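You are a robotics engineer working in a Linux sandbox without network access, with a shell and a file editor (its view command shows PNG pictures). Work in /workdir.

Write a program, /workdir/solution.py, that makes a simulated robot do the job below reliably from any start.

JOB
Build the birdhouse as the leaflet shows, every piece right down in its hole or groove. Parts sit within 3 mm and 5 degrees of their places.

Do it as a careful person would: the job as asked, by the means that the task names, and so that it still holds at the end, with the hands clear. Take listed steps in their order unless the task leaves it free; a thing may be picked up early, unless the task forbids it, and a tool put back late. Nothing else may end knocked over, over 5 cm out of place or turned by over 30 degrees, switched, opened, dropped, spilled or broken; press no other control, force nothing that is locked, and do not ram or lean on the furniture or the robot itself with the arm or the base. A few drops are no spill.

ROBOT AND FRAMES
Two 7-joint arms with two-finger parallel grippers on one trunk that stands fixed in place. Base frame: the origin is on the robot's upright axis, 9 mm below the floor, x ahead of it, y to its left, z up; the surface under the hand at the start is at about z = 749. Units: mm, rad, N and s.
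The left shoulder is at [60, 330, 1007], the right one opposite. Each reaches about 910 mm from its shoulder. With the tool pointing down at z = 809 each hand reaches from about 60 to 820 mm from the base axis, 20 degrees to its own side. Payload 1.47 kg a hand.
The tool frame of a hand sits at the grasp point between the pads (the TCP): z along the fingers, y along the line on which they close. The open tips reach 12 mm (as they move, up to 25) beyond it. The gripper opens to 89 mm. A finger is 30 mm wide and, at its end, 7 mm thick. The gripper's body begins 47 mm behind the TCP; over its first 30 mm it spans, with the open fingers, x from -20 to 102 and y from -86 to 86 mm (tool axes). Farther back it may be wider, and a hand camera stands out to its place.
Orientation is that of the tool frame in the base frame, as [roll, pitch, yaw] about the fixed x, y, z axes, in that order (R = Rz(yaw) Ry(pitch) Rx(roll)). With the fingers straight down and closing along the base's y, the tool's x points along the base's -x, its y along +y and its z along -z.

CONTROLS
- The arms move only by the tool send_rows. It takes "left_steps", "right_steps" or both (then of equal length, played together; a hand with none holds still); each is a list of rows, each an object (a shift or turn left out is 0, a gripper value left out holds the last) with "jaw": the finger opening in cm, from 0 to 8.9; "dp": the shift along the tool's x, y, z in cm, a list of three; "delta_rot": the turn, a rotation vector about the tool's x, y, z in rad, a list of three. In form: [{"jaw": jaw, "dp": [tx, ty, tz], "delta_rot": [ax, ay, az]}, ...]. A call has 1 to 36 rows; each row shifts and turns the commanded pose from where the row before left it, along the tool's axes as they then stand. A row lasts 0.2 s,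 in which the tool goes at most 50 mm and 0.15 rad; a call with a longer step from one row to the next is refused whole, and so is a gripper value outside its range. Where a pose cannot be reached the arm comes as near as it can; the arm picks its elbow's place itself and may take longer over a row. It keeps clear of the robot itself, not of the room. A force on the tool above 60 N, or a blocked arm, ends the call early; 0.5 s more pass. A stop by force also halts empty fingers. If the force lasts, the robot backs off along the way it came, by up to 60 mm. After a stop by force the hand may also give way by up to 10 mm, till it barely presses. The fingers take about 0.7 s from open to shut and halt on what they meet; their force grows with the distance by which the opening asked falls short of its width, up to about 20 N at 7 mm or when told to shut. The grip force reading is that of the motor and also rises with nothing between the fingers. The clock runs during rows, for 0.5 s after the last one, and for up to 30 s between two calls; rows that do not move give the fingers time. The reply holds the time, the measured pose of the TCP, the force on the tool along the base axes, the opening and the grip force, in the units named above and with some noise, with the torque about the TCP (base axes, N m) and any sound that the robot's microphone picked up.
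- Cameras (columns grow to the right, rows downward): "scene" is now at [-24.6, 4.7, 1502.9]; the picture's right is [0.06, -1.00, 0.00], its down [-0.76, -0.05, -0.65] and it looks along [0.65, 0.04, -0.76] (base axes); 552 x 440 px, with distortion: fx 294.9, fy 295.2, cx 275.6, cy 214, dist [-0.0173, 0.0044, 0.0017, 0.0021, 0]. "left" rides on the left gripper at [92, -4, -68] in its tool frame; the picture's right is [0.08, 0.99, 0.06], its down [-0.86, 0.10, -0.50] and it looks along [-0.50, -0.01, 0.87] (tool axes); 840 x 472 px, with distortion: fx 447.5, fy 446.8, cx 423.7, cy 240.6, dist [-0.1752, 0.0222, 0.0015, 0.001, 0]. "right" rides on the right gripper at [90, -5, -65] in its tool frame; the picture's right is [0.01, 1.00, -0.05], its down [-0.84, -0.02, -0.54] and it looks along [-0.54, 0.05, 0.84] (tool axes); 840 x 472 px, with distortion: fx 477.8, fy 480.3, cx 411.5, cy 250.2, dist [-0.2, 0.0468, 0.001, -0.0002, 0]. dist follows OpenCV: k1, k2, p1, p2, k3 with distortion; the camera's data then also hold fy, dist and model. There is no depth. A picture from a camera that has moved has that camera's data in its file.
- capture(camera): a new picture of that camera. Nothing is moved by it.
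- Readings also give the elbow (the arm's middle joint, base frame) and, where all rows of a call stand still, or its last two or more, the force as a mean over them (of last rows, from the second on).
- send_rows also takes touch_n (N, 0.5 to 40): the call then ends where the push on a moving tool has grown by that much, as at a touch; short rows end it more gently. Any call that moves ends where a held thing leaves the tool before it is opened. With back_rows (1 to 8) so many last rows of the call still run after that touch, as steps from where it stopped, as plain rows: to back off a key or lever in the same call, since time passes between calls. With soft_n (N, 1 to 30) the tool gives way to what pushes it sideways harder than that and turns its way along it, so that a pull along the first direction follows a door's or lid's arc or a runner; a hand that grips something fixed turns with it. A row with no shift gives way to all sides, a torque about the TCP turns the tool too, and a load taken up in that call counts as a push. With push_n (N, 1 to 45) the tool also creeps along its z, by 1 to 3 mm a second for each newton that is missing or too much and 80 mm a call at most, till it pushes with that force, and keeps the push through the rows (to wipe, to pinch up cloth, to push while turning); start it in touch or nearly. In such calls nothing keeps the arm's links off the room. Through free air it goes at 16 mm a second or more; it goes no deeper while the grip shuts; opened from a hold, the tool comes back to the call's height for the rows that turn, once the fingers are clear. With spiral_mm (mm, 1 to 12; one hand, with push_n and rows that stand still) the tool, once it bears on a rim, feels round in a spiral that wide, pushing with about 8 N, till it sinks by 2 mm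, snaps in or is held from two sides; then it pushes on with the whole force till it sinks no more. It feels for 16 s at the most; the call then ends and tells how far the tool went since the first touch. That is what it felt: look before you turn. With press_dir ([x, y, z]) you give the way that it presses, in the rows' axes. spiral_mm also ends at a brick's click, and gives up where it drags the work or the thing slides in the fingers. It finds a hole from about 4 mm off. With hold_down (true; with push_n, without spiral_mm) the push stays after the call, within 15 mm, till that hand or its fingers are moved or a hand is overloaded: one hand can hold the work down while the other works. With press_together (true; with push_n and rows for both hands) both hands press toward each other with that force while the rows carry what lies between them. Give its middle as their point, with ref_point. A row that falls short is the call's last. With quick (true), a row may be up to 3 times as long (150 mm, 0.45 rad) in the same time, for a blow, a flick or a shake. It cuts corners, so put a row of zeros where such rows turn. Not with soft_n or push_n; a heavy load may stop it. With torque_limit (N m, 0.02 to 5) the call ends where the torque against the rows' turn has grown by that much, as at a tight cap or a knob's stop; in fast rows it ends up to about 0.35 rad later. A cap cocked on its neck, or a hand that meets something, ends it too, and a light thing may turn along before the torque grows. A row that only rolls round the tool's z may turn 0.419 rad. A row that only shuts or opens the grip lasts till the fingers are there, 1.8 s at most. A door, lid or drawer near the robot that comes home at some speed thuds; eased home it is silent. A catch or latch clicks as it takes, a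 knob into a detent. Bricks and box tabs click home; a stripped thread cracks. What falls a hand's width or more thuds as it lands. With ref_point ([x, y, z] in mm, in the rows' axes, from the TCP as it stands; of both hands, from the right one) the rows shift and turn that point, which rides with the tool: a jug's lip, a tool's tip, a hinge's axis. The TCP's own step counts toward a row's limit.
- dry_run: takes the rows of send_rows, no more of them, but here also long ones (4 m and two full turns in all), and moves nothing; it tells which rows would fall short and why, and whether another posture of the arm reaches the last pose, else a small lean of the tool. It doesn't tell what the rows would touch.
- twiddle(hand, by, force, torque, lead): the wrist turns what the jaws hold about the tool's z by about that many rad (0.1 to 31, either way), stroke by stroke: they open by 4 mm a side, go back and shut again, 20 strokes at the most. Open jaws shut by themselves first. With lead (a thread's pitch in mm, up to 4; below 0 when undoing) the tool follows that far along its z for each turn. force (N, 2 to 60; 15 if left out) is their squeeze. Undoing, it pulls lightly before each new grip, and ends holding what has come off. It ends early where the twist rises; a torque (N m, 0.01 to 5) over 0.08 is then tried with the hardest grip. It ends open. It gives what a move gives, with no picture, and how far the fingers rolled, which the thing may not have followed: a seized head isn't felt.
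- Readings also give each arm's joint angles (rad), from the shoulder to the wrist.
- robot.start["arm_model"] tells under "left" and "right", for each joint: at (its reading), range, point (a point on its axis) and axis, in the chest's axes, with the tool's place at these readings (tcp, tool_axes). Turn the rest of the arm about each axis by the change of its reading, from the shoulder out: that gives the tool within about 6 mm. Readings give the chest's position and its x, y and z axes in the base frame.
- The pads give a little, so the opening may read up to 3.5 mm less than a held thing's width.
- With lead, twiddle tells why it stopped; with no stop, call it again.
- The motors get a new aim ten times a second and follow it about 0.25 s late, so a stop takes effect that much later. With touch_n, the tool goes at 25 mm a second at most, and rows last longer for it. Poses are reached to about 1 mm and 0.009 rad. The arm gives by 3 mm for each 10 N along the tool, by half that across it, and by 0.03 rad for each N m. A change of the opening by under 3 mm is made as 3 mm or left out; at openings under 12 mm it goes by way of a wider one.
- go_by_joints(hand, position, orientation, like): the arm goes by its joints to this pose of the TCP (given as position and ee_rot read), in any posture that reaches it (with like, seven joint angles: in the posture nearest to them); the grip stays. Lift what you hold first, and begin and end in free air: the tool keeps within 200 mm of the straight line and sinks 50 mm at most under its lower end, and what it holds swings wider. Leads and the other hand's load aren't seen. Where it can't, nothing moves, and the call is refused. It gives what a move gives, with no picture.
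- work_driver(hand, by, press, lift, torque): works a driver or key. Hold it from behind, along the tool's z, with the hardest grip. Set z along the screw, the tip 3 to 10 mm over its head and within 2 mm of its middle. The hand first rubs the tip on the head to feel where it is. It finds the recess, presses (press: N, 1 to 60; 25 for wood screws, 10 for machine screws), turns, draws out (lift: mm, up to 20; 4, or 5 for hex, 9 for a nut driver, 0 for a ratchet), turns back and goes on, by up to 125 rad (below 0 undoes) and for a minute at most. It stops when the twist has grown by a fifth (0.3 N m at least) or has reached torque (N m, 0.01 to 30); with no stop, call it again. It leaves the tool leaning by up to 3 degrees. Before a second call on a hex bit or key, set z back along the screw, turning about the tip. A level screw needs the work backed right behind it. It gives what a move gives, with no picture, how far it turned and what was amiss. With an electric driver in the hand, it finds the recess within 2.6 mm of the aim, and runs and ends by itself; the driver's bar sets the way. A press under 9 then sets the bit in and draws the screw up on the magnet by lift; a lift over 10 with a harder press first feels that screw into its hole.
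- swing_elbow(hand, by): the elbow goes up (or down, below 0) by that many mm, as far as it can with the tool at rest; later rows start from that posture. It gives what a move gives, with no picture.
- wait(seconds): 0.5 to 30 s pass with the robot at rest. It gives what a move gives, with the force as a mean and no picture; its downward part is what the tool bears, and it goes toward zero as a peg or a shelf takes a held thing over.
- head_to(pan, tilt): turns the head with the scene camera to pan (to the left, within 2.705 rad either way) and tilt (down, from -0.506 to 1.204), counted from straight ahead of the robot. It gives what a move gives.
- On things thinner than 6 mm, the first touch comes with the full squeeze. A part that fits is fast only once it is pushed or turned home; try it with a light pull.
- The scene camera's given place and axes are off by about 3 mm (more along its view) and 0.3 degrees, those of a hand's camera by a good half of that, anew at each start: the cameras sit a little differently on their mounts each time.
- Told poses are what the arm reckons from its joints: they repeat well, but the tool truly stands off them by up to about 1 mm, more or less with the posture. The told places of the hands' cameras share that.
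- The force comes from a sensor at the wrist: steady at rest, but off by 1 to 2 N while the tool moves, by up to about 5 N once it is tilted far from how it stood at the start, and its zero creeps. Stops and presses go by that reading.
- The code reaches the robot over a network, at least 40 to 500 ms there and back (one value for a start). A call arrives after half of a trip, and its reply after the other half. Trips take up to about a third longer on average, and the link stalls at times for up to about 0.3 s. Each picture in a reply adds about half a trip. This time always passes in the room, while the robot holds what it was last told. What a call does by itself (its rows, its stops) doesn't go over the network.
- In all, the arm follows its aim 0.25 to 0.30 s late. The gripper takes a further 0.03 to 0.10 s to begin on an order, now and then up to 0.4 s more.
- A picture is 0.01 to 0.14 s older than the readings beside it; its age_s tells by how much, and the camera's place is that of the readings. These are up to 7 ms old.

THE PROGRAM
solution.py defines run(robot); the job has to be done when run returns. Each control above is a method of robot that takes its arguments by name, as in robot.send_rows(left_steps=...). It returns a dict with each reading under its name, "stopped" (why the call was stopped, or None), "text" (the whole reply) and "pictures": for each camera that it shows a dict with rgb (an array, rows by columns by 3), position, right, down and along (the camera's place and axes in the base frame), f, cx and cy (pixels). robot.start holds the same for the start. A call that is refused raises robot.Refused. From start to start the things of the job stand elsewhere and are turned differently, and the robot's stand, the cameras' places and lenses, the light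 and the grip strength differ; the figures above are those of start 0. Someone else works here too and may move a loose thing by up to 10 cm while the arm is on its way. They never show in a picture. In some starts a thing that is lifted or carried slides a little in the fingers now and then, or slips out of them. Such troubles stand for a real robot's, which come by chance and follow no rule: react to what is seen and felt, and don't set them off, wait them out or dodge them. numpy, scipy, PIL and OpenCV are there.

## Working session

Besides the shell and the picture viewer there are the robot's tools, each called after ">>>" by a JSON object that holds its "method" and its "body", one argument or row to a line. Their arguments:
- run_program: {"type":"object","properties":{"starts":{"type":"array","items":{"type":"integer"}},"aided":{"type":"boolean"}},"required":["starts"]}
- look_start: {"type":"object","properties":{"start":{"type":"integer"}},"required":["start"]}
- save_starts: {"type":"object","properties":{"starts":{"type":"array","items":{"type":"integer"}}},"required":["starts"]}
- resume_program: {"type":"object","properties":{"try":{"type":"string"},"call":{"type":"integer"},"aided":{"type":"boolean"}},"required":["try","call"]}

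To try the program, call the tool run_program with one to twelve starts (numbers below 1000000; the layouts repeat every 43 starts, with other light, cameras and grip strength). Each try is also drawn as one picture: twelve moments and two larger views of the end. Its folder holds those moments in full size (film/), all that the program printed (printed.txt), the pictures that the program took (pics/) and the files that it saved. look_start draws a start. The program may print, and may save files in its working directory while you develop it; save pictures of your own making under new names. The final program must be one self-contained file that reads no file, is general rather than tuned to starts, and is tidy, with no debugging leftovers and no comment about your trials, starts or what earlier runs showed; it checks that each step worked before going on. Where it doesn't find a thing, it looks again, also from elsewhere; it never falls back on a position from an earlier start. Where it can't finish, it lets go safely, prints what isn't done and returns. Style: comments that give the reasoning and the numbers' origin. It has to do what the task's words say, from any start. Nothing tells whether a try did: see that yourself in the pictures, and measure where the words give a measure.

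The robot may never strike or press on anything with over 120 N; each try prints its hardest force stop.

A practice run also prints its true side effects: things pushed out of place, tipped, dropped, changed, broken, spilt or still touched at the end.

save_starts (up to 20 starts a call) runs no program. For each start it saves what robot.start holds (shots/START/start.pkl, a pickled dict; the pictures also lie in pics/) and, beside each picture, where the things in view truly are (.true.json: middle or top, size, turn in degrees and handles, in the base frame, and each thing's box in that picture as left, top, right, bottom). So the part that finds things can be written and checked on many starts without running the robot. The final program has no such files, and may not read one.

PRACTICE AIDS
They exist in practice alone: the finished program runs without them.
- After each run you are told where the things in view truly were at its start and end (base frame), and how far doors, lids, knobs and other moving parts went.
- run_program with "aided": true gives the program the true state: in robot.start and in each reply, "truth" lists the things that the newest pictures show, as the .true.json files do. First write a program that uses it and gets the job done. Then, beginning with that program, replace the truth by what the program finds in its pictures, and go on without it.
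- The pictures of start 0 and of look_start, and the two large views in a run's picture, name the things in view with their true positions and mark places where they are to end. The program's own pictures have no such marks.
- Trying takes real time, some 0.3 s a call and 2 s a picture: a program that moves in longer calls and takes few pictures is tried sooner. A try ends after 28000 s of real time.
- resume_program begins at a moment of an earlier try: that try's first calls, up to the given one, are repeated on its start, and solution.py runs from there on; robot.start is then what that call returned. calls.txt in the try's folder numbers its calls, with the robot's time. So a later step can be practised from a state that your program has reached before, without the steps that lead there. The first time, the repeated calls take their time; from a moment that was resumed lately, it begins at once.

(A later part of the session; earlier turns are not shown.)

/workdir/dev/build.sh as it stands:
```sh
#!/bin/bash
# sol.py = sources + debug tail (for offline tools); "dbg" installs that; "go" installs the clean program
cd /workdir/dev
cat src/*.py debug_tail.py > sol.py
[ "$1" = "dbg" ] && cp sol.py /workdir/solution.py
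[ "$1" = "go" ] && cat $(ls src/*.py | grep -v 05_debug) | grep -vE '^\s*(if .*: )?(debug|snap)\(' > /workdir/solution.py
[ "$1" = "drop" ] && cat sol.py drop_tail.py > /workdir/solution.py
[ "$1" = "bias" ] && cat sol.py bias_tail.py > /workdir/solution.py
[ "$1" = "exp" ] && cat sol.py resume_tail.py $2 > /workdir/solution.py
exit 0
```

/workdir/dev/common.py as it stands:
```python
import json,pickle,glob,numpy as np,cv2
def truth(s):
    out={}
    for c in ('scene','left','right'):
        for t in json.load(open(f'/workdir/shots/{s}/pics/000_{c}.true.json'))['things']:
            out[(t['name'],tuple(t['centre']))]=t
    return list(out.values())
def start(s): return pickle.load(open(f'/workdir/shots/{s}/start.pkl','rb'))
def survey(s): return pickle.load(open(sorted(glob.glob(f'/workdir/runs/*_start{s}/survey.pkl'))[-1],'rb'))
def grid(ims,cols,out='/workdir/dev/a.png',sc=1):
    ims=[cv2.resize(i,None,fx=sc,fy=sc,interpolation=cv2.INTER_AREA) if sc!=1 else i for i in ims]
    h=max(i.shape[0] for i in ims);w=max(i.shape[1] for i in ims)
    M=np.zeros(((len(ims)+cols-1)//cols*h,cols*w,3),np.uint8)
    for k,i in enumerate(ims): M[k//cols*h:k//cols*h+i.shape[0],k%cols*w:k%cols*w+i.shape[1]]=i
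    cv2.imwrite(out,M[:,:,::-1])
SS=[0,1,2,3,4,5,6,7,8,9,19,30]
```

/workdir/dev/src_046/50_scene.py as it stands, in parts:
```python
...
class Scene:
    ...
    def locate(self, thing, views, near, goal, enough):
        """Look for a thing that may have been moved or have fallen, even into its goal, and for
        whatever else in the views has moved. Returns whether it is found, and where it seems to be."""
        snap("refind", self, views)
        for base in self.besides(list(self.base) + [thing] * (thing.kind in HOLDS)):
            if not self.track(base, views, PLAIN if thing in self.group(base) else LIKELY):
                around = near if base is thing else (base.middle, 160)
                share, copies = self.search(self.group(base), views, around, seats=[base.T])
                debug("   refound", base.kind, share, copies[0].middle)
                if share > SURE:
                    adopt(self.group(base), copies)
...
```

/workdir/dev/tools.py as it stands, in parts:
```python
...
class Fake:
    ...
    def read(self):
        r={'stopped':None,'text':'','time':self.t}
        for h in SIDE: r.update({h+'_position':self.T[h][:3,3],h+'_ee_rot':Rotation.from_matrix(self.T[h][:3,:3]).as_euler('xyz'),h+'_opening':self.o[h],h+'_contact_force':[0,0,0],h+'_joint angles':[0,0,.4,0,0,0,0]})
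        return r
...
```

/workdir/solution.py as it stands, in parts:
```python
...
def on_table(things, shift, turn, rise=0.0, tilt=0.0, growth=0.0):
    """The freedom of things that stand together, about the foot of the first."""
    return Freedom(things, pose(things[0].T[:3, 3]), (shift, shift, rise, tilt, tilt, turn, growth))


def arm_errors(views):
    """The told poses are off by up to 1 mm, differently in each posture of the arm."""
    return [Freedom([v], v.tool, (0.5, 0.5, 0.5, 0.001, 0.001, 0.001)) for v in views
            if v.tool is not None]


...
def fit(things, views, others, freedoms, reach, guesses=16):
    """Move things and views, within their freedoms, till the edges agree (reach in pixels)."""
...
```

```bash
cd /workdir; sed -n 1330,1830p solution.py
```

```text
        def closeness(stand):
            bodies = grip.bodies(stand.T, stand.play)
            bodies.append(bodies[0].at(shifted(bodies[0].T, 15 * Z)))
            return crowding(self.scene, bodies, self.scene.besides([stand.piece]), 1.8, 25)

        if grip not in self.known:
            options = [(awkwardness(stand), stand) for stand in self.stands]
            self.known[grip] = next(cheapest(options, closeness), (np.inf, None))
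        return self.known[grip]


def taking(scene, pieces, parked=None):
    """The station for taking one of the pieces from where it is, or from a stand."""
    stands = []
    for piece in pieces:
        base = piece.at(parked.T) if parked else piece
        sink = parked.sink if parked else HOLE_DEPTH * (piece in scene.base)
        ways = [(0, OPEN_TO_TAKE, 0), (0, OPEN_TO_LEAVE, 1.5)]
        if piece.kind in WALLS:  # tipped in its slot by the closing jaws, it is 25 mm nearer
            ways += [(k * SLOT_PLAY, OPEN_TO_TAKE + 200 * abs(k) * SLOT_PLAY, 2 * k * k)
                     for k in (1, -1, 1.5, -1.5)]
        spin = azimuth(base.T[2, :2]) if piece.kind == "perch" else 0  # gives a level diameter
        stands += [Stand(piece, base, T @ pose(R=rot(tip * X)), sink, play, cost)
                   for T in likenesses(piece, base.T @ level(0, 0, 0, spin))
                   for tip, play, cost in ways]
    return Station(scene, stands)


def leaving(scene, piece, base, T, sink, cost=0.0):
    """The station for leaving the piece on a base, at the pose T or one like it."""
    return Station(scene, [Stand(piece, base, like, sink, OPEN_TO_LEAVE, cost)
                           for like in likenesses(piece, T)])


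def parkings(scene, piece):
    """The stations at which the piece can be set aside: in its rack, or on the table."""
    stations = [leaving(scene, piece, rack, T, HOLE_DEPTH) for rack, T in scene.free_seats(piece)]
    if piece.kind in WALLS:  # it might fall flat, and is too wide for the jaws then
        return stations
    grid = scene.grid(scene.z + 5, 20).reshape(-1, 3)
    room = np.min([scene.inland(grid)] + [t.distance(grid) for t in scene.besides([piece])], 0)
    far = np.max([norm((grid - shoulder(hand))[:, :2]) for hand in SIDE], 0)
    costs = 30 / np.maximum(room - piece.radius, 1) + far / 500
    rests = scene.rests(piece)
    lying = min(rests, key=lambda T: piece.at(T).middle[2])
    rests = rests[:1] + [lying] * int(tilt_of(piece.T) > 0.3 and tilt_of(lying) > 1)
    for _ in range(4):
        spot, cost = grid[costs.argmin()], costs.min()
        costs[norm(grid - spot) < 100] = np.inf
        for rest in rests * int(cost < 6):
            centred = shifted(rest, -piece.at(rest).middle * (1, 1, 0))
            stations += [leaving(scene, piece, scene.table, level(*spot[:2], 0, yaw) @ centred, 0,
                                 cost) for yaw in yaws(piece, rest)]
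    return stations


def direct(source, target, failures):
    """The best plan from one station to another; failures counts the failed tries by style."""
    def surcharge(grip):
        first, second = sorted((target, source), key=lambda station: grip not in station.known)
        cost = first.best(grip)[0]
        return cost + second.best(grip)[0] if cost < np.inf else cost

    piece = source.stands[0].piece
    options = [(cost + 1.5 * failures[grip.style], grip)
               for cost, grip in grips(piece.kind, piece.scale)]
    for cost, grip in cheapest(options, surcharge):
        return Plan(cost, grip, source.best(grip)[1], target.best(grip)[1])
    return NO_PLAN


def detour(source, target, failures):
    """The best plan to set a piece aside, so that another grip or the other hand can go on."""
    piece = source.stands[0].piece
    for _, grip in grips(piece.kind, piece.scale):  # known beforehand, these rule most grips out
        source.best(grip), target.best(grip)
    stations = parkings(source.scene, piece)
    upright = [station for station in stations if tilt_of(station.stands[0].T) < 0.1]

    def onward(plan):
        parked = taking(target.scene, [plan.source.piece], plan.target)
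        cost = direct(parked, target, failures).cost
        if cost == np.inf and min(tilt_of(plan.source.T), tilt_of(plan.target.T)) > 1:
            cost = 10 + min(direct(parked, station, failures).cost for station in upright[::3])
        return cost

    firsts = sorted((direct(source, station, failures) for station in stations),
                    key=lambda plan: plan.cost)
    totals = (plan._replace(cost=plan.cost + onward(plan)) for plan in firsts if plan.grip)
    return min(itertools.islice((plan for plan in totals if plan.cost < np.inf), 14),
               key=lambda plan: plan.cost, default=NO_PLAN)


def route(scene, hand, start, end, bodies_at, things):
    """The way up, across and down that is as low and direct as leaves 30 mm of room.

    Returns how much room it lacks, the poses up and across, and those down."""
    (tilt0, heading0, _), (tilt1, heading1, _) = (split_attitude(hand, T) for T in (start, end))
    a, b = start[:3, 3], end[:3, 3]
    hang = max(T[2, 3] - body.corners[:, 2].min() for T in (start, end) for body in bodies_at(T))
    room_a, room_b = (scene.clearance(bodies_at(T), things, 30) for T in (start, end))
    count = int(max(norm((b - a)[:2]) / 40,
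                    (abs(heading1 - heading0) + norm(tilt1 - tilt0)) / 0.135)) + 1
    best = (np.inf,)
    for rise, bow in sorted(itertools.product((0, 30, 70, 120, 180), (0, 80, 180)), key=sum):
        z = max(a[2], b[2], scene.z + CRUISE + hang) + rise
        way = [shifted(start, h * Z) for h in np.arange(40, z - a[2], 40)]
        for u in np.linspace(0, 1, count + 1):
            p = np.r_[(a + u * (b - a))[:2], z] - bow * np.sin(np.pi * u) * X
            way.append(pose(p, attitude(tilt0 + u * (tilt1 - tilt0),
                                        heading0 + u * (heading1 - heading0))))
        aloft = len(way)
        way += [shifted(end, h * Z) for h in np.arange(0, z - b[2] - 0.1, 40)[::-1]]
        way = [within_reach(hand, T) for T in way]
        lack = 0
        for T in way:  # near its ends the way can't have more room than they have
            wanted = min(30, 0.6 * room_a + 0.1 * norm((T[:3, 3] - a)[:2]),
                         0.6 * room_b + 0.1 * norm((T[:3, 3] - b)[:2]))
            lack = max(lack, wanted - scene.clearance(bodies_at(T), things, wanted))
            if lack >= best[0]:
                break
        else:
            best = (lack, way[:aloft], way[aloft:])
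        if lack < 0.5:
            break
    return best


def vantages(scene, hand, now, lens, point, things, liking):
    """Tool poses from which the hand's camera (lens, in the tool frame) sees a point, the best
    first. liking gives a cost for each pose of the camera; the pose now is also considered."""
    tools = [now] if unit(apply(inv(now @ lens), point))[2] > 0.96 else []
    for bearing, steep, far, roll in itertools.product(
            np.arange(20) * np.pi / 10, (0.5, 0.7, 0.95, 1.25), (290, 350, 420, 500), range(4)):
        R = rot(bearing * Z) @ rot((np.pi / 2 + steep) * Y) @ rot(roll * np.pi / 2 * Z)
        tools.append(pose(point - far * R[:, 2], R) @ inv(lens))
    options = []
    for T in tools:
        if T[2, 2] < -0.5 and spare_reach(hand, T) > 25:
            far = norm((T @ lens)[:3, 3] - point)
            effort = norm(T[:3, 3] - now[:3, 3]) / 800 + 0.3 * (T is not now)
            options.append((strain(hand, T) + 2 * (1 + T[2, 2]) + far / 150 + effort, T))

    def surcharge(T):
        bodies = arm_bodies(hand, T, 89)
        if min(body.corners[:, 2].min() for body in bodies) < scene.z + CRUISE - 10:
            return np.inf
        arms = [t for t in things if t.kind in ("hand", "arm")]
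        cost = crowding(scene, bodies, arms, 45, 90)
        if cost < np.inf:
            cost += crowding(scene, bodies, [t for t in things if t not in arms], 25, 40)
        return cost + liking(T @ lens) if cost < np.inf else cost

    return cheapest(options, surcharge)


# ----------------------------------------------------------------------------------------------
# Planning for a fallen piece that no grip suits: it is slid clear under the fingertips. A flat
# wall is too wide for the jaws; it is slid up to a block's side and tipped up against it.
# ----------------------------------------------------------------------------------------------

# The tool's poses, the jaws' opening meanwhile, the pose in which the piece should end, and
# whether it is tipped or slid.
Stroke = namedtuple("Stroke", "hand tools opening outcome tips")
NO_STROKE = (np.inf, None)
BLOCKS = ("floor", "post rack", "wall rack")
RUN_UP = 9  # mm between a wall and its block, and the finger and the wall, before the tipping


def height_map(things, points):
    """The height of the things over each of the points, or else its own."""
    flat = points.reshape(-1, 3)
    eye, heights = flat.mean(0) + 1e5 * Z, flat[:, 2].copy()
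    for thing in things:
        near = norm((flat - thing.middle)[:, :2]) < thing.radius
        entries = thing.shape.entries(thing.local(eye), thing.local(flat[near])).min(1)
        heights[near] = np.maximum(heights[near], eye[2] - 1e5 * entries)
    return heights.reshape(points.shape[:-1])


def pressings(spot, heading, opening):
    """Tool poses with the fingertips on a spot: (cost, pose)."""
    leans = [0 * Y] + [lean * axis for axis in ((Y,) if opening else (X, Y))
                       for lean in (0.3, -0.3, 0.6, -0.6)]
    for k, lean in itertools.product(range(8), leans):
        R = attitude(0 * Z, heading + k * np.pi / 4) @ rot(lean)
        corners = hand_shape(opening).corners @ R.T
        lowest = corners[corners[:, 2] < corners[:, 2].min() + 0.1].mean(0)
        yield 3 * norm(lean), pose(spot - lowest, R)


def best_stroke(scene, piece, options, shunned=()):
    """Of the options, each a cost and a stroke on the piece, the one that the arm does best."""
    def closeness(stroke):
        bodies = [body for T in stroke.tools[:-1:2] + stroke.tools[-1:]
                  for body in arm_bodies(stroke.hand, shifted(T, 4 * Z), stroke.opening)]
        if any(body.gap(thing, 25) < 25 for body in bodies for thing in shunned):
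            return np.inf
        return crowding(scene, bodies, scene.besides([piece]), 3, 4)

    return next(cheapest([(cost + max(strain(s.hand, shifted(T, 20 * Z))
                                      for T in s.tools[:-1:5] + s.tools[-1:]), s)
                          for cost, s in options], closeness), NO_STROKE)


def steadying(scene, piece, stroke):
    """How the other hand can rest on the block that a stroke would shove along, or None."""
    before, after = piece, piece.at(stroke.outcome)
    shunned = [before, after] + [body for T in stroke.tools[::3]
                                 for body in arm_bodies(stroke.hand, T, stroke.opening)]
    for block in map(scene.one, BLOCKS):
        if block.gap(after if stroke.tips else before, 3) < 3:
            spots = block.world([(block.shape.high - (16, 16, 0)) * (x, y, 1)
                                 for x in np.linspace(-1, 1, 5) for y in (-1, 0, 1)])
            options = [(cost + norm(spot - block.middle) / 100,
                        Stroke(OTHER[stroke.hand], [T], 0, block.T, False))
                       for spot in spots for cost, T in pressings(spot, 0, 0)]
            return best_stroke(scene, block, options, shunned)[1]
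    return None


class Slides:
    """A lattice of turns and shifts of a lying piece, with the cost of the best way to each."""
    # The fingertips can turn it only while it slides: by 0.01 rad for each mm.
    STEP, TURNS, SPAN = 8, 72, 36

    def __init__(self, scene, piece):
        self.scene, self.piece = scene, piece
        foot, half = np.r_[piece.middle[:2], scene.z], self.SPAN * self.STEP + 160
        grid = plane_grid(foot - half, foot + half, scene.z, 2)
        heights = np.where(scene.inland(grid) > -25, height_map(scene.besides([piece]), grid), 1e4)
        self.top = height_map([piece], grid[norm(grid - foot) < 8]).max()

        @lru_cache(None)
        def distances(z):
            inside, outside = (cv2.distanceTransform(side.astype(np.uint8), cv2.DIST_L2, 5)
                               for side in (heights > z, heights <= z))
            return 2 * (outside - inside)

        def room(offset, z):
            """At each shift, how far a point so far off the middle is from anything over z."""
            u, v = np.round(offset[:2] / 2).astype(int) + 80
            return distances(2 * round(z / 2))[u::4, v::4][:2 * self.SPAN + 1, :2 * self.SPAN + 1]

        rim = piece.world(piece.shape.edge_samples()[0][::9])
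        turned = [(rim - foot) @ self.move((k, 0, 0))[:3, :3].T for k in range(self.TURNS)]
        self.room, self.room_below = (
            np.array([np.min([room(p, scene.z + 3 + aloft * max(p[2], 0)) for p in points], 0)
                      for points in turned]) for aloft in (1, 0))
        self.room_above = room(0 * Z, self.top + 45)  # where the gripper's body begins
        toll = 0.3 * np.exp(-np.maximum(self.room, -20) / 2) + np.exp(2 - self.room_above / 10)
        turn, i, j = np.mgrid[-1:2, -1:2, -1:2]
        self.steps = np.where(i | j, 0.05 * np.hypot(i, j) + 0.03 * np.abs(turn), 1e9)
        self.costs, before = np.full(toll.shape, 1e9), None
        self.costs[0, self.SPAN, self.SPAN] = 0
        toll[:, 0] = toll[:, :, 0] = 1e9  # only the turns go round
        toll[toll > 100] = 1e9
        while not np.array_equal(self.costs, before):
            before = self.costs
            nearest = ndimage.grey_erosion(before, structure=-self.steps, mode="wrap")
            self.costs = np.minimum(before, nearest + toll)
        self.costs[self.costs >= 1e9] = np.inf

    def move(self, node):
        shift = self.STEP * (np.array(node[1:]) - self.SPAN)
        turned = level(*self.piece.middle + np.r_[shift, 0], 2 * np.pi * node[0] / self.TURNS)
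        return turned @ pose(-self.piece.middle)

    def node(self, middle, turn):
        i, j = np.round((middle - self.piece.middle)[:2] / self.STEP).astype(int) + self.SPAN
        inside = 0 <= min(i, j) <= max(i, j) <= 2 * self.SPAN
        return (round(turn / (2 * np.pi) * self.TURNS) % self.TURNS, i * inside, j * inside)

    def stroke(self, node):
        """The best stroke toward a node. It ends early if the piece slides off something."""
        way = [node]
        while self.costs[way[-1]] > 0:
            around = (np.argwhere(self.steps) - 1 + way[-1]) % self.costs.shape
            way.append(tuple(around[(self.costs[tuple(around.T)] + self.steps.ravel()).argmin()]))
        way.reverse()
        if len(way) < 2 or min(self.room[n] for n in way) < min(self.room[way[0]], 0) - 2:
            return NO_STROKE
        piece, options = self.piece, []
        if self.room_below[way[0]] < -4:
            way = way[:1 + np.argmax([self.room_below[n] > 8 or n == node for n in way])]
        moves, spot = [self.move(n) for n in way], np.r_[piece.middle[:2], self.top]
        for opening in (50, 0):  # set apart, the fingertips turn it better
            for cost, T in pressings(spot, azimuth(piece.T[:3, 2]), opening):
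                both = spot + np.outer((-1, 1), T[:3, 1]) * (opening / 2 + 8)
                if not opening or np.abs(piece.distance(both)).max() < 5:
                    tools, outcome = [M @ T for M in moves], moves[-1] @ piece.T
                    options += [(cost + (not opening), Stroke(hand, tools, opening, outcome, False))
                                for hand in SIDE]
        return best_stroke(self.scene, piece, options)

    def into_the_open(self):
        """The best stroke to a place where a hand has more room."""
        free = np.minimum(self.room_below, self.room_above - 50)
        shifts = self.STEP * (np.moveaxis(np.indices(free.shape[1:]), 0, -1) - self.SPAN)
        far = np.min([norm(shifts + (self.piece.middle - shoulder(hand))[:2]) for hand in SIDE], 0)
        costs = self.costs + 60 / np.clip(free, 0.1, 40) + np.exp((far - 680) / 50)
        costs[(free < 2) | (norm(shifts) < 20)] = np.inf
        options = []
        for _ in range(12):
            node = np.unravel_index(costs.argmin(), costs.shape)
            options.append((costs[node], node))
            costs[:, norm(shifts - shifts[node[1:]]) < 40] = np.inf
        for _, node in cheapest(options, lambda node: self.stroke(node)[0]):
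            return self.stroke(node)[1]
        return None


def hinges(block, z):
    """Frames along the foot of a block's sides, x pointing into it: (cost, frame). The block
    resists a push best in the middle of a side."""
    for k in range(4):
        depth, length = np.roll(block.scale * block.shape.high[:2], k)
        T = level(*block.T[:2, 3], z, azimuth(block.T[:3, 0]) + k * np.pi / 2)
        for y in np.arange(20 - length, length - 20, 12):
            yield 5 * (y / length) ** 2, T @ pose((-depth, y, 0))


def tipping(scene, wall, hinge, edge):
    """The stroke that pushes a flat wall up to a hinge and tips it upright. edge is the direction,
    in the wall's frame, of the edge that it will stand on."""
    length, thickness = wall.scale * np.abs([edge, Y]) @ (wall.shape.high - wall.shape.low)
    up = np.sign(wall.T[2, 1]) * Y
    flat = (pose((-length / 2, 0, thickness / 2), np.array([edge, np.cross(up, edge), up]))
            @ pose(-wall.scale * wall.shape.middle))
    # Its foot backs away from the block by its thickness as it turns.
    angles = np.radians([0, 2, 5, *range(10, 91, 10)])
    moves = [hinge @ pose(-thickness * np.sin(a) * X, rot(a * Y)) for a in angles]
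    swept = [wall.at(M @ flat) for M in moves[:1] + moves[5::3]]
    if scene.clearance(swept, scene.besides([wall]), 0) < -1:
        return NO_STROKE
    # The block slides at a few N, so up to 0.87 rad the wall is held only while it is pushed on,
    # most of all as it begins to rise.
    moves = [shifted(M, 11 * min(a / 0.87, 1) ** 0.4 * hinge[:3, 0]) for a, M in zip(angles, moves)]
    # Only rubber grips the edge well enough: the tool leans, so that the pad of its rear finger
    # leads, aimed 3 mm into the wall. It ends upright, or its tip would squirt the wall away.
    leans, opening, options = [0.3] * 9 + [0.22, 0.14, 0.06, 0], 20, []
    points = [apply(M, (3 - length, 0, 2.2)) for M in [hinge @ pose(-3.5 * RUN_UP * X)] + moves]
    points[-1] += 3 * hinge[:3, 0]  # the edge creeps so far under the finger meanwhile
    for side, hand in itertools.product((1, -1), SIDE):
        corner = (0, -side * opening / 2, finger_reach(opening))
        turns = [hinge[:3, :3] @ attitude(-lean * Y, side * np.pi / 2) for lean in leans]
        tools = [pose(p - R @ corner, R) for p, R in zip(points, turns)]
        options.append((0, Stroke(hand, tools, opening, moves[-1] @ flat, True)))
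    return best_stroke(scene, wall, options)


def raising(slides):
    """The next stroke to stand a wall up: on its foot if it may be, else on a side."""
    scene, wall, options = slides.scene, slides.piece, []
    edges = [(0, -Z), (4, X), (4, -X)] + [(0, Z)] * (wall.kind == "plain wall")
    for block in map(scene.one, BLOCKS):
        for (cost, hinge), (extra, edge) in itertools.product(hinges(block, scene.z), edges):
            middle = apply(hinge, -(wall.scale * wall.shape.middle[2] + RUN_UP) * X + 3 * Z)
            turn = wrap(azimuth(hinge[:3, 0]) - azimuth(wall.T[:3, :3] @ edge))
            off, node = (wall.middle - middle) @ hinge[:3, :3], slides.node(middle, turn)
            if (np.abs([*off, turn]) < (RUN_UP + 1, 9, 3, 0.3)).all():  # it lies there already
                node, hinge = None, hinge @ pose(off[1] * Y)
            options.append((cost + extra + (3 + slides.costs[node] if node else 0),
                            (node, hinge, edge)))

    def strokes():
        for cost, (node, hinge, edge) in cheapest(options, lambda option: 0):
            more, stroke = tipping(scene, wall, hinge, edge)
            if stroke and not steadying(scene, wall, stroke):
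                cost += 2.5
            if node and stroke:
                cost, (more, stroke) = cost + more, slides.stroke(node)
            if stroke:
                yield cost + more, stroke

    return min(itertools.islice(strokes(), 8), key=lambda option: option[0], default=NO_STROKE)[1]


# ----------------------------------------------------------------------------------------------
# The robot's controls
# ----------------------------------------------------------------------------------------------


def rows_through(start, poses, step, turn=0.14):
    """Rows that lead from start through the poses, none longer than step (mm) or turn."""
    rows = []
    for T in poses:
        D = inv(start) @ T
        count = int(max(norm(D[:3, 3]) / step, norm(rotvec(D)) / turn)) + 1
        each = rotvec(D) / count
        rows += [{"dp": (rot(-k * each) @ D[:3, 3] / count / 10).tolist(),
                  "delta_rot": each.tolist()} for k in range(count)]
        start = T
    return rows


class Rig:
    def __init__(self, robot):
        self.robot, self.reading = robot, robot.start
        self.mounts = {camera: pose() for camera in ("scene", *SIDE)}  # corrections, once measured
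        self.lenses = {}  # each hand's camera in its tool frame

    def tool(self, hand):
        return pose(self.reading[hand + "_position"],
                    Rotation.from_euler("xyz", self.reading[hand + "_ee_rot"]).as_matrix())

    def opening(self, hand):
        return float(np.clip(self.reading[hand + "_opening"], 0, 89))

    def bodies(self, hand):
        return arm_bodies(hand, self.tool(hand), self.opening(hand))

    def look(self, camera):
        picture = self.robot.capture(camera=camera)["pictures"][camera]
        screens = [body for hand in SIDE if hand != camera for body in self.bodies(hand)]
        if camera == "scene":
            return View(picture, camera, self.mounts[camera], None, screens)
        tool = self.tool(camera)
        screens.append(Thing("hand", tool, shape=hand_shape(round(self.opening(camera)))))
        view = View(picture, camera, self.mounts[camera], tool, screens)
        self.lenses[camera] = inv(tool) @ view.T
        return view

    def send(self, hand, rows, **options):
        """Play the rows, and one to settle; returns why they were stopped, or None."""
        rows = rows + [{}]
        for i in range(0, len(rows), 36):
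            self.reading = self.robot.send_rows(**{hand + "_steps": rows[i:i + 36]}, **options)
            if self.reading["stopped"]:
                break
        return self.reading["stopped"]

    def move(self, hand, poses, step, **options):
        return self.send(hand, rows_through(self.tool(hand), poses, step), **options)

    def jaws(self, hand, opening):
        if abs(opening - self.opening(hand)) > 1:
            self.send(hand, [{"jaw": min(opening, 89) / 10}])

    def force(self, hand):
        return np.array(self.reading[hand + "_contact_force"])

    def press(self, hand, rows, force, **options):
        """Play the rows while the tool presses straight down with the force."""
        down = self.tool(hand)[:3, :3].T @ -Z
        return self.send(hand, rows, push_n=force, press_dir=down.tolist(), **options)

    def reaches(self, hand, poses):
        """Whether the arm could go through these poses."""
        rows = rows_through(self.tool(hand), poses[::-(len(poses) // 34 + 1)][::-1], 2000, 4)
        try:
            text = self.robot.dry_run(**{hand + "_steps": rows})["text"]
        except self.robot.Refused:  # too long to be tried: the planner's own model has to do
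            return True
        return "fall short" not in text

    def go_by_joints(self, hand, T, outer):
        """Go to a pose with the elbow straight up, and the last four joints near outer."""
        to = wrist(hand, T) - shoulder(hand)
        spread = corner_angle(UPPER_ARM, norm(to), LOWER_ARM)
        pitch = np.arccos(unit(to)[2]) - spread - ELBOW_OFF
        self.reading = self.robot.go_by_joints(
            hand=hand, position=T[:3, 3].tolist(),
            orientation=Rotation.from_matrix(T[:3, :3]).as_euler("xyz").tolist(),
            like=[float(q) for q in (-SIDE[hand] * azimuth(to), pitch, 0, *outer)])

    def reset_posture(self, hand):
        self.go_by_joints(hand, home(hand), (2.2, 0, 1.55, 0))

    def turned_over(self, hand):
        """Whether the wrist has bent through to its other side, where the hand can't roll far."""
        return self.reading[hand + "_joint angles"][5] < 0

    def unwind(self, hand):
        """In rows, joints 1 and 3 wind up against each other till one is at its end: undo that."""
        joints = self.reading[hand + "_joint angles"]
        if abs(joints[2]) > 0.35:
            with contextlib.suppress(self.robot.Refused):
                self.go_by_joints(hand, self.tool(hand), joints[3:])


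def in_steps(tool, now, wanted):
    """The pose of the tool that brings its load from now nearest to wanted.

    The arm moves in whole steps of 1 mm and half a degree about the base axes. A step of tilt
    shifts the load's foot by less than 1 mm, so the best mix of the two is taken."""
    step, tcp = np.radians(0.5), tool[:3, 3]
    turn = rotvec(wanted @ inv(now))
    choices = []
    for up in itertools.product((0, 1), repeat=3):
        made = (np.floor(turn / step) + up) * step
        shift = wanted[:3, 3] - tcp - rot(made) @ (now[:3, 3] - tcp)
        miss = np.r_[(shift - shift.round())[:2], (made - turn) * (45, 45, 60)]
        choices.append((norm(miss), pose(tcp + shift.round(), rot(made) @ tool[:3, :3])))
    return min(choices, key=lambda choice: choice[0])[1]


def home(hand):
    return pose((340, 410 * SIDE[hand], 1100), attitude(0 * Z, 0))
```

```bash
cd /workdir; sed -n 2110,2170p solution.py; ls start0/pics
```

```text
        return moved[1] if moved[0] > kept[0] + CLEARLY else kept[1]

    def measure(self, stand):
        """See how the load sits in the fingers, and where the things are that it goes on."""
        scene, piece, hand = self.scene, self.load, self.grip.hand
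        views = [self.rig.look(hand), self.rig.look(OTHER[hand])]
        if stand.base is not scene.table:
            group = scene.group(stand.base)
            before = carried(group, group[0].T)
            # All is reckoned against the working hand, so the other has the errors of both.
            freedoms = [Freedom(views[1:], views[1].tool, (0.8, 0.8, 0.8, 0.0015, 0.0015, 0.0015)),
                        on_table(group, 2, 0.015, 1)]
            fit(group, views, scene.things, freedoms, 12, 6)
            if piece.T[2, 3] - stand.T[2, 3] > stand.sink:  # lower down, it hides its carriers
                freedoms += [on_table([t], 0.4, 0.4 / t.shape.high[0])
                             for t in self.carriers(stand)]
            fit(group, views, scene.things, freedoms, 5)
            self.reseat(ASTRAY)
            share = edge_support(group, views, scene.things)[0]
            if share < SURE:
                adopt(group, before)
                raise Lost(stand.base, "isn't where it was")
        piece.T = self.seen_in_fingers(views, piece.at(stand.T).corners[:, 2].min())
        self.grip = self.grip.at(inv(piece.T) @ views[0].tool)

    def sits(self, stand):
        """Whether the stand's piece is seen to sit right down at it. Earlier pieces that are missed
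        in the same views no longer count as built in."""
        scene, piece = self.scene, stand.piece
        group, others = scene.group(stand.base), scene.besides([piece])
        views = [self.rig.look(hand) for hand in SIDE]

        def in_its_hole(thing):
            return on_table([thing], 0.5, 0.6 / thing.shape.high[0], 2, 0.02)

        for again in (False, True):
            if again:
                views = self.views_round("left", piece.middle, 1)
                views += self.views_round("right", piece.middle, 2, views)
            fit(group, views, scene.things, [on_table(group, 2, 0.015, 0.3)] + arm_errors(views), 10)
            goal = self.aim(stand)
            share, T = likeliest(piece, [goal], views, others, in_its_hole, True)
            rival, raised = likeliest(piece, [shifted(goal, up * Z) for up in (4, 8, 13)], views,
                                      others, in_its_hole, False)
            T = raised if rival > share + CLEARLY else T
            if max(share, rival) > LIKELY and T[2, 3] - goal[2, 3] < 2.8 and tilt_of(T) < 0.08:
                piece.T = level_move(piece.at(goal).corners, piece.at(T).corners) @ goal
                self.seats = {t: seat for t, seat in self.seats.items()
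                              if borne_out(t, views, scene.things, True) > GONE}
                return True
        return False

    # Handling

    def take(self, grip, stand):
        rig, scene, hand, piece = self.rig, self.scene, grip.hand, stand.piece
        tips = grip.bodies(stand.T, 0)[0].corners[:, 2].min()
        # Onto a piece that lies askew, the pads come the last stretch along its faces.
        across = (stand.T @ grip.T)[:3, 1] * (not stand.sink)
        entry = np.round((stand.top + 2 - tips) * Z - 25 * across[2] * across)

000_left.json
000_left.png
000_right.json
000_right.png
000_scene.json
000_scene.png
```

```bash
cd /workdir/dev; cat ed.py; python - <<'EOF'
import re
p='src/10_frames.py'
s=open(p).read()
doc='''"""Builds the birdhouse in the leaflet's order.

The kit is modelled as prisms. A survey with the hands' cameras finds each thing by its colour and
then fits its edges, together with the table's height, the kit's scale and the cameras' mounts. For
each piece a grip is planned that suits both its rack and its place. One hand carries it and feels
it down while the other watches, and it counts as built in only once it is seen to sit there.
Whatever slips, falls or is moved meanwhile is looked for again.
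"""

'''
if not s.startswith('"""'):
    open(p,'w').write(doc+s)
p='src/50_scene.py'
s=open(p).read()
old='''        """Look for a thing that may have been moved or have fallen, even into its goal, and for
        whatever else in the views has moved. Returns whether it is found, and where it seems to be."""'''
new='''        """Look for a thing that may have been moved or have fallen, even into its goal, and for
        whatever else has moved. Returns whether it is found, and where it seems to be."""'''
assert old in s
open(p,'w').write(s.replace(old,new))
p='src/80_job.py'
s=open(p).read()
old='''            fit(group, views, scene.things, [on_table(group, 2, 0.015, 0.3)] + arm_errors(views), 10)
'''
new='''            freedoms = [on_table(group, 2, 0.015, 0.3)] + arm_errors(views)
            fit(group, views, scene.things, freedoms, 10)
'''
assert old in s
open(p,'w').write(s.replace(old,new))
EOF
./build.sh go; cd ..; awk 'length>100{print FILENAME": "FNR": "length}' solution.py
python - <<'EOF'
import ast,collections
src=open('/workdir/solution.py').read()
t=ast.parse(src)
loads=collections.Counter()
for n in ast.walk(t):
    if isinstance(n,ast.Name) and isinstance(n.ctx,ast.Load): loads[n.id]+=1
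    if isinstance(n,ast.Attribute) and isinstance(n.ctx,ast.Load): loads[n.attr]+=1
for n in ast.walk(t):
    if isinstance(n,(ast.FunctionDef,ast.ClassDef)) and not loads[n.name] and not n.name.startswith('__'): print('unused def',n.name)
    if isinstance(n,ast.Attribute) and isinstance(n.ctx,ast.Store) and not loads[n.attr]: print('unused attr',n.attr,n.lineno)
for n in t.body:
    if isinstance(n,ast.Assign):
        for m in ast.walk(n):
            if isinstance(m,ast.Name) and isinstance(m.ctx,ast.Store) and not loads[m.id]: print('unused const',m.id)
for f in ast.walk(t):
    if isinstance(f,ast.FunctionDef):
        st={m.id for m in ast.walk(f) if isinstance(m,ast.Name) and isinstance(m.ctx,ast.Store)}|{a.arg for a in f.args.args}
        ld={m.id for m in ast.walk(f) if isinstance(m,ast.Name) and isinstance(m.ctx,ast.Load)}
        u=st-ld-{'_','self'}
        if u: print('unused local',f.name,u)
import builtins
defined={m.id for m in ast.walk(t) if isinstance(m,ast.Name) and isinstance(m.ctx,ast.Store)}|{m.arg for m in ast.walk(t) if isinstance(m,ast.arg)}|{m.name for m in ast.walk(t) if isinstance(m,(ast.FunctionDef,ast.ClassDef))}|{(a.asname or a.name) for m in ast.walk(t) if isinstance(m,(ast.Import,ast.ImportFrom)) for a in m.names}|set(dir(builtins))|{m.name for m in ast.walk(t) if isinstance(m,ast.ExceptHandler)}
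print({m.id for m in ast.walk(t) if isinstance(m,ast.Name)}-defined)
EOF
ls shots | head -60 | tr '\n' ' '; ls runs/046_start203/pics | head -20
```

```text
def sub(f,a,b):
    import glob
    f=glob.glob('/workdir/dev/src/%s*'%f)[0];s=open(f).read();assert s.count(a)==1,(f,a,s.count(a));open(f,'w').write(s.replace(a,b))
def between(f,a,b,new):
    "replace from the start of a up to (not including) b"
    import glob
    f=glob.glob('/workdir/dev/src/%s*'%f)[0];s=open(f).read();assert s.count(a)==1,(f,a,s.count(a));i=s.index(a);j=s.index(b,i) if b else len(s);open(f,'w').write(s[:i]+new+s[j:])
unused def run
unused local move {'step'}
set()
0 1 10 11 12 13 14 15 16 17 18 19 2 20 21 22 23 24 25 26 27 28 29 3 30 31 32 33 34 35 36 37 38 39 4 40 41 42 43 44 45 5 6 7 8 86 87 9 000_left.json
000_left.png
000_right.json
000_right.png
000_scene.json
000_scene.png
006_left.json
006_left.png
009_left.json
009_left.png
012_left.json
012_left.png
015_left.json
015_left.png
020_right.json
020_right.png
022_right.json
022_right.png
026_right.json
026_right.png
```

View /workdir/start0/pics/000_scene.png

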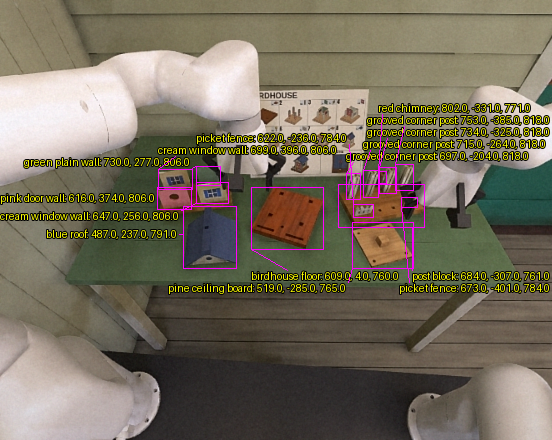

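```bash
cd /workdir; ls dev/*.png 2>/dev/null | grep -i leaf; cat runs/046_start203/pics/009_left.json | head -c 900; echo; cat shots/0/pics/000_scene.true.json | python -c "
import json,sys
d=json.load(sys.stdin)
d=d if isinstance(d,list) else d.get('things',d)
print(str(d)[:600])"; sed -n 1,40p dev/tools.py
```

```text
{"position": [664.7, 331.5, 1233.7], "right": [-0.0578, -0.9978, 0.033], "down": [-0.9946, 0.0547, -0.088], "along": [0.086, -0.0379, -0.9956], "f": 460.9, "cx": 415.1, "cy": 223.7, "fy": 461.2, "dist": [-0.1902, 0.0554, 0.0, -0.0013, 0], "model": "radial", "age_s": 0.036}
[{'name': 'birdhouse floor', 'centre': [609.0, 4.0, 760.0], 'size': [181.0, 199.0, 21.0], 'yaw': -107.0, 'tilt': 0, 'foot_top_z': [749.0, 770.0], 'box': [251, 187, 323, 249]}, {'name': 'grooved corner post', 'centre': [697.0, -204.0, 818.0], 'size': [23.0, 23.0, 116.0], 'yaw': 107.0, 'tilt': 0, 'foot_top_z': [760.0, 875.0], 'box': [346, 173, 360, 199]}, {'name': 'grooved corner post', 'centre': [715.0, -264.0, 818.0], 'size': [23.0, 23.0, 116.0], 'yaw': 107.0, 'tilt': 0, 'foot_top_z': [760.0, 875.0], 'box': [363, 170, 378, 197]}, {'name': 'grooved corner post', 'centre': [734.0, -325.0, 818.0]
import os
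os.environ['OMP_NUM_THREADS']='1';os.environ['OPENBLAS_NUM_THREADS']='1'
from common import *
from sol import *
import sol,time
np.set_printoptions(suppress=True,precision=2,linewidth=200)
KIND={'pink door wall':'door wall','red chimney':'chimney','yellow perch':'perch','birdhouse floor':'floor','post block':'post rack','picket fence':'fence','green plain wall':'plain wall','cream window wall':'window wall','blue roof':'roof','wall block':'wall rack','pine ceiling board':'ceiling','grooved corner post':'post'}
def tool_of(r,h): return pose(r[h+'_position'],Rotation.from_euler('xyz',r[h+'_ee_rot']).as_matrix())
def load_views(s):
    V=[];D=survey(s)
    for d in D:
        r=d['read'];hands=[Thing('hand',tool_of(r,h),shape=hand_shape(round(r[h+'_opening']))) for h in('left','right')]
        v=View(d['pic'],d['cam'],np.eye(4),tool_of(r,d['cam']) if d['cam']!='scene' else None,hands);v.tag=d['tag'];V.append(v)
    return V
def true_things(s):
    T={(t['name'],tuple(t['centre'])):t for t in truth(s%43)}
    try: T.update({(t['name'],tuple(t['centre'])):t for d in survey(s) for t in d['truth']})
    except IndexError: pass
    out=[]
    T=[t for t in T.values() if t["name"] in KIND]
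    num=sum(np.dot(t['size'][:2],(SHAPES[KIND[t['name']]].high-SHAPES[KIND[t['name']]].low)[:2]) for t in T if 'block' not in t['name']);den=sum(((SHAPES[KIND[t['name']]].high-SHAPES[KIND[t['name']]].low)[:2]**2).sum() for t in T if 'block' not in t['name'])
    sc=num/den
    for t in T:
        th=Thing(KIND[t['name']],level(*t['centre'][:2],t['foot_top_z'][0],np.radians(t['yaw'])),sc);th.lying=t['tilt']>20;th.centre=np.array(t['centre'])
        if not any(o.kind==th.kind and norm(o.middle-th.middle)<5 for o in out): out.append(th)
    ks=[t.kind for t in out];z=min(t.T[2,3] for t in out)
    if 'post rack' not in ks:
        a=np.mean([t.middle for t in out if t.kind=='post'],0);b=np.mean([t.middle for t in out if t.kind=='fence'],0);c=b+(a-b)*40/85
        out.append(Thing('post rack',level(c[0],c[1],z,azimuth(a-b)-np.pi/2),sc))
    if 'wall rack' not in ks:
        W=[t for t in out if t.kind in WALLS];c=np.mean([t.middle for t in W],0)
        out.append(Thing('wall rack',level(c[0],c[1],z,azimuth(W[0].T[:3,0])),sc))
    return out
def overlay(v,things,others=(),zoom=1,crop=None,pad=25):
    im=np.clip(v.rgb,0,255).astype(np.uint8)
    E=measure_edges(things,[v],list(things)+list(others),3,3)
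    x0=y0=0
    if crop is not None:
        P=np.vstack([v.project(t.corners)[0] for t in crop]);x0,y0=np.clip(P.min(0)-pad,0,v.size-20).astype(int);x1,y1=np.clip(P.max(0)+pad,20,v.size).astype(int);im=im[y0:y1,x0:x1]
        if zoom>10: zoom=min(zoom/im.shape[0],zoom/im.shape[1])
```

```bash
cd /workdir; python - <<'EOF'
import glob,json,cv2,numpy as np
tiles=[]
for d in sorted(glob.glob('runs/046_*')+glob.glob('runs/044_*'))[:12]:
    best=None
    for j in glob.glob(d+'/pics/*.json'):
        if 'scene' in j or 'true' in j: continue
        c=json.load(open(j))
        P=np.array([[900,-200,770],[900,200,770],[950,200,1000],[950,-200,1000]])-c['position']
        R=np.array([c['right'],c['down'],c['along']]);q=P@R.T
        if (q[:,2]<50).any(): continue
        uv=q[:,:2]/q[:,2:]*c['f']+(c['cx'],c['cy'])
        out=np.maximum(np.maximum(-uv,uv-(840,472)),0).sum()
        area=cv2.contourArea(uv.astype('f'))
        sc=area**.5-out*0.5
        if best is None or sc>best[0]: best=(sc,j,uv)
    im=cv2.imread(best[1][:-5]+'.png')
    H=cv2.getPerspectiveTransform(best[2].astype('f'),np.array([[520,300],[80,300],[80,50],[520,50]],'f'))
    t=cv2.warpPerspective(im,H,(600,350));cv2.putText(t,d[-3:],(5,20),0,.7,(0,0,255),2);tiles.append(t)
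cv2.imwrite('dev/leaflets_final.png',np.vstack([np.hstack(tiles[i:i+3]) for i in range(0,12,3)]))
EOF
```

```text
(no output)
```

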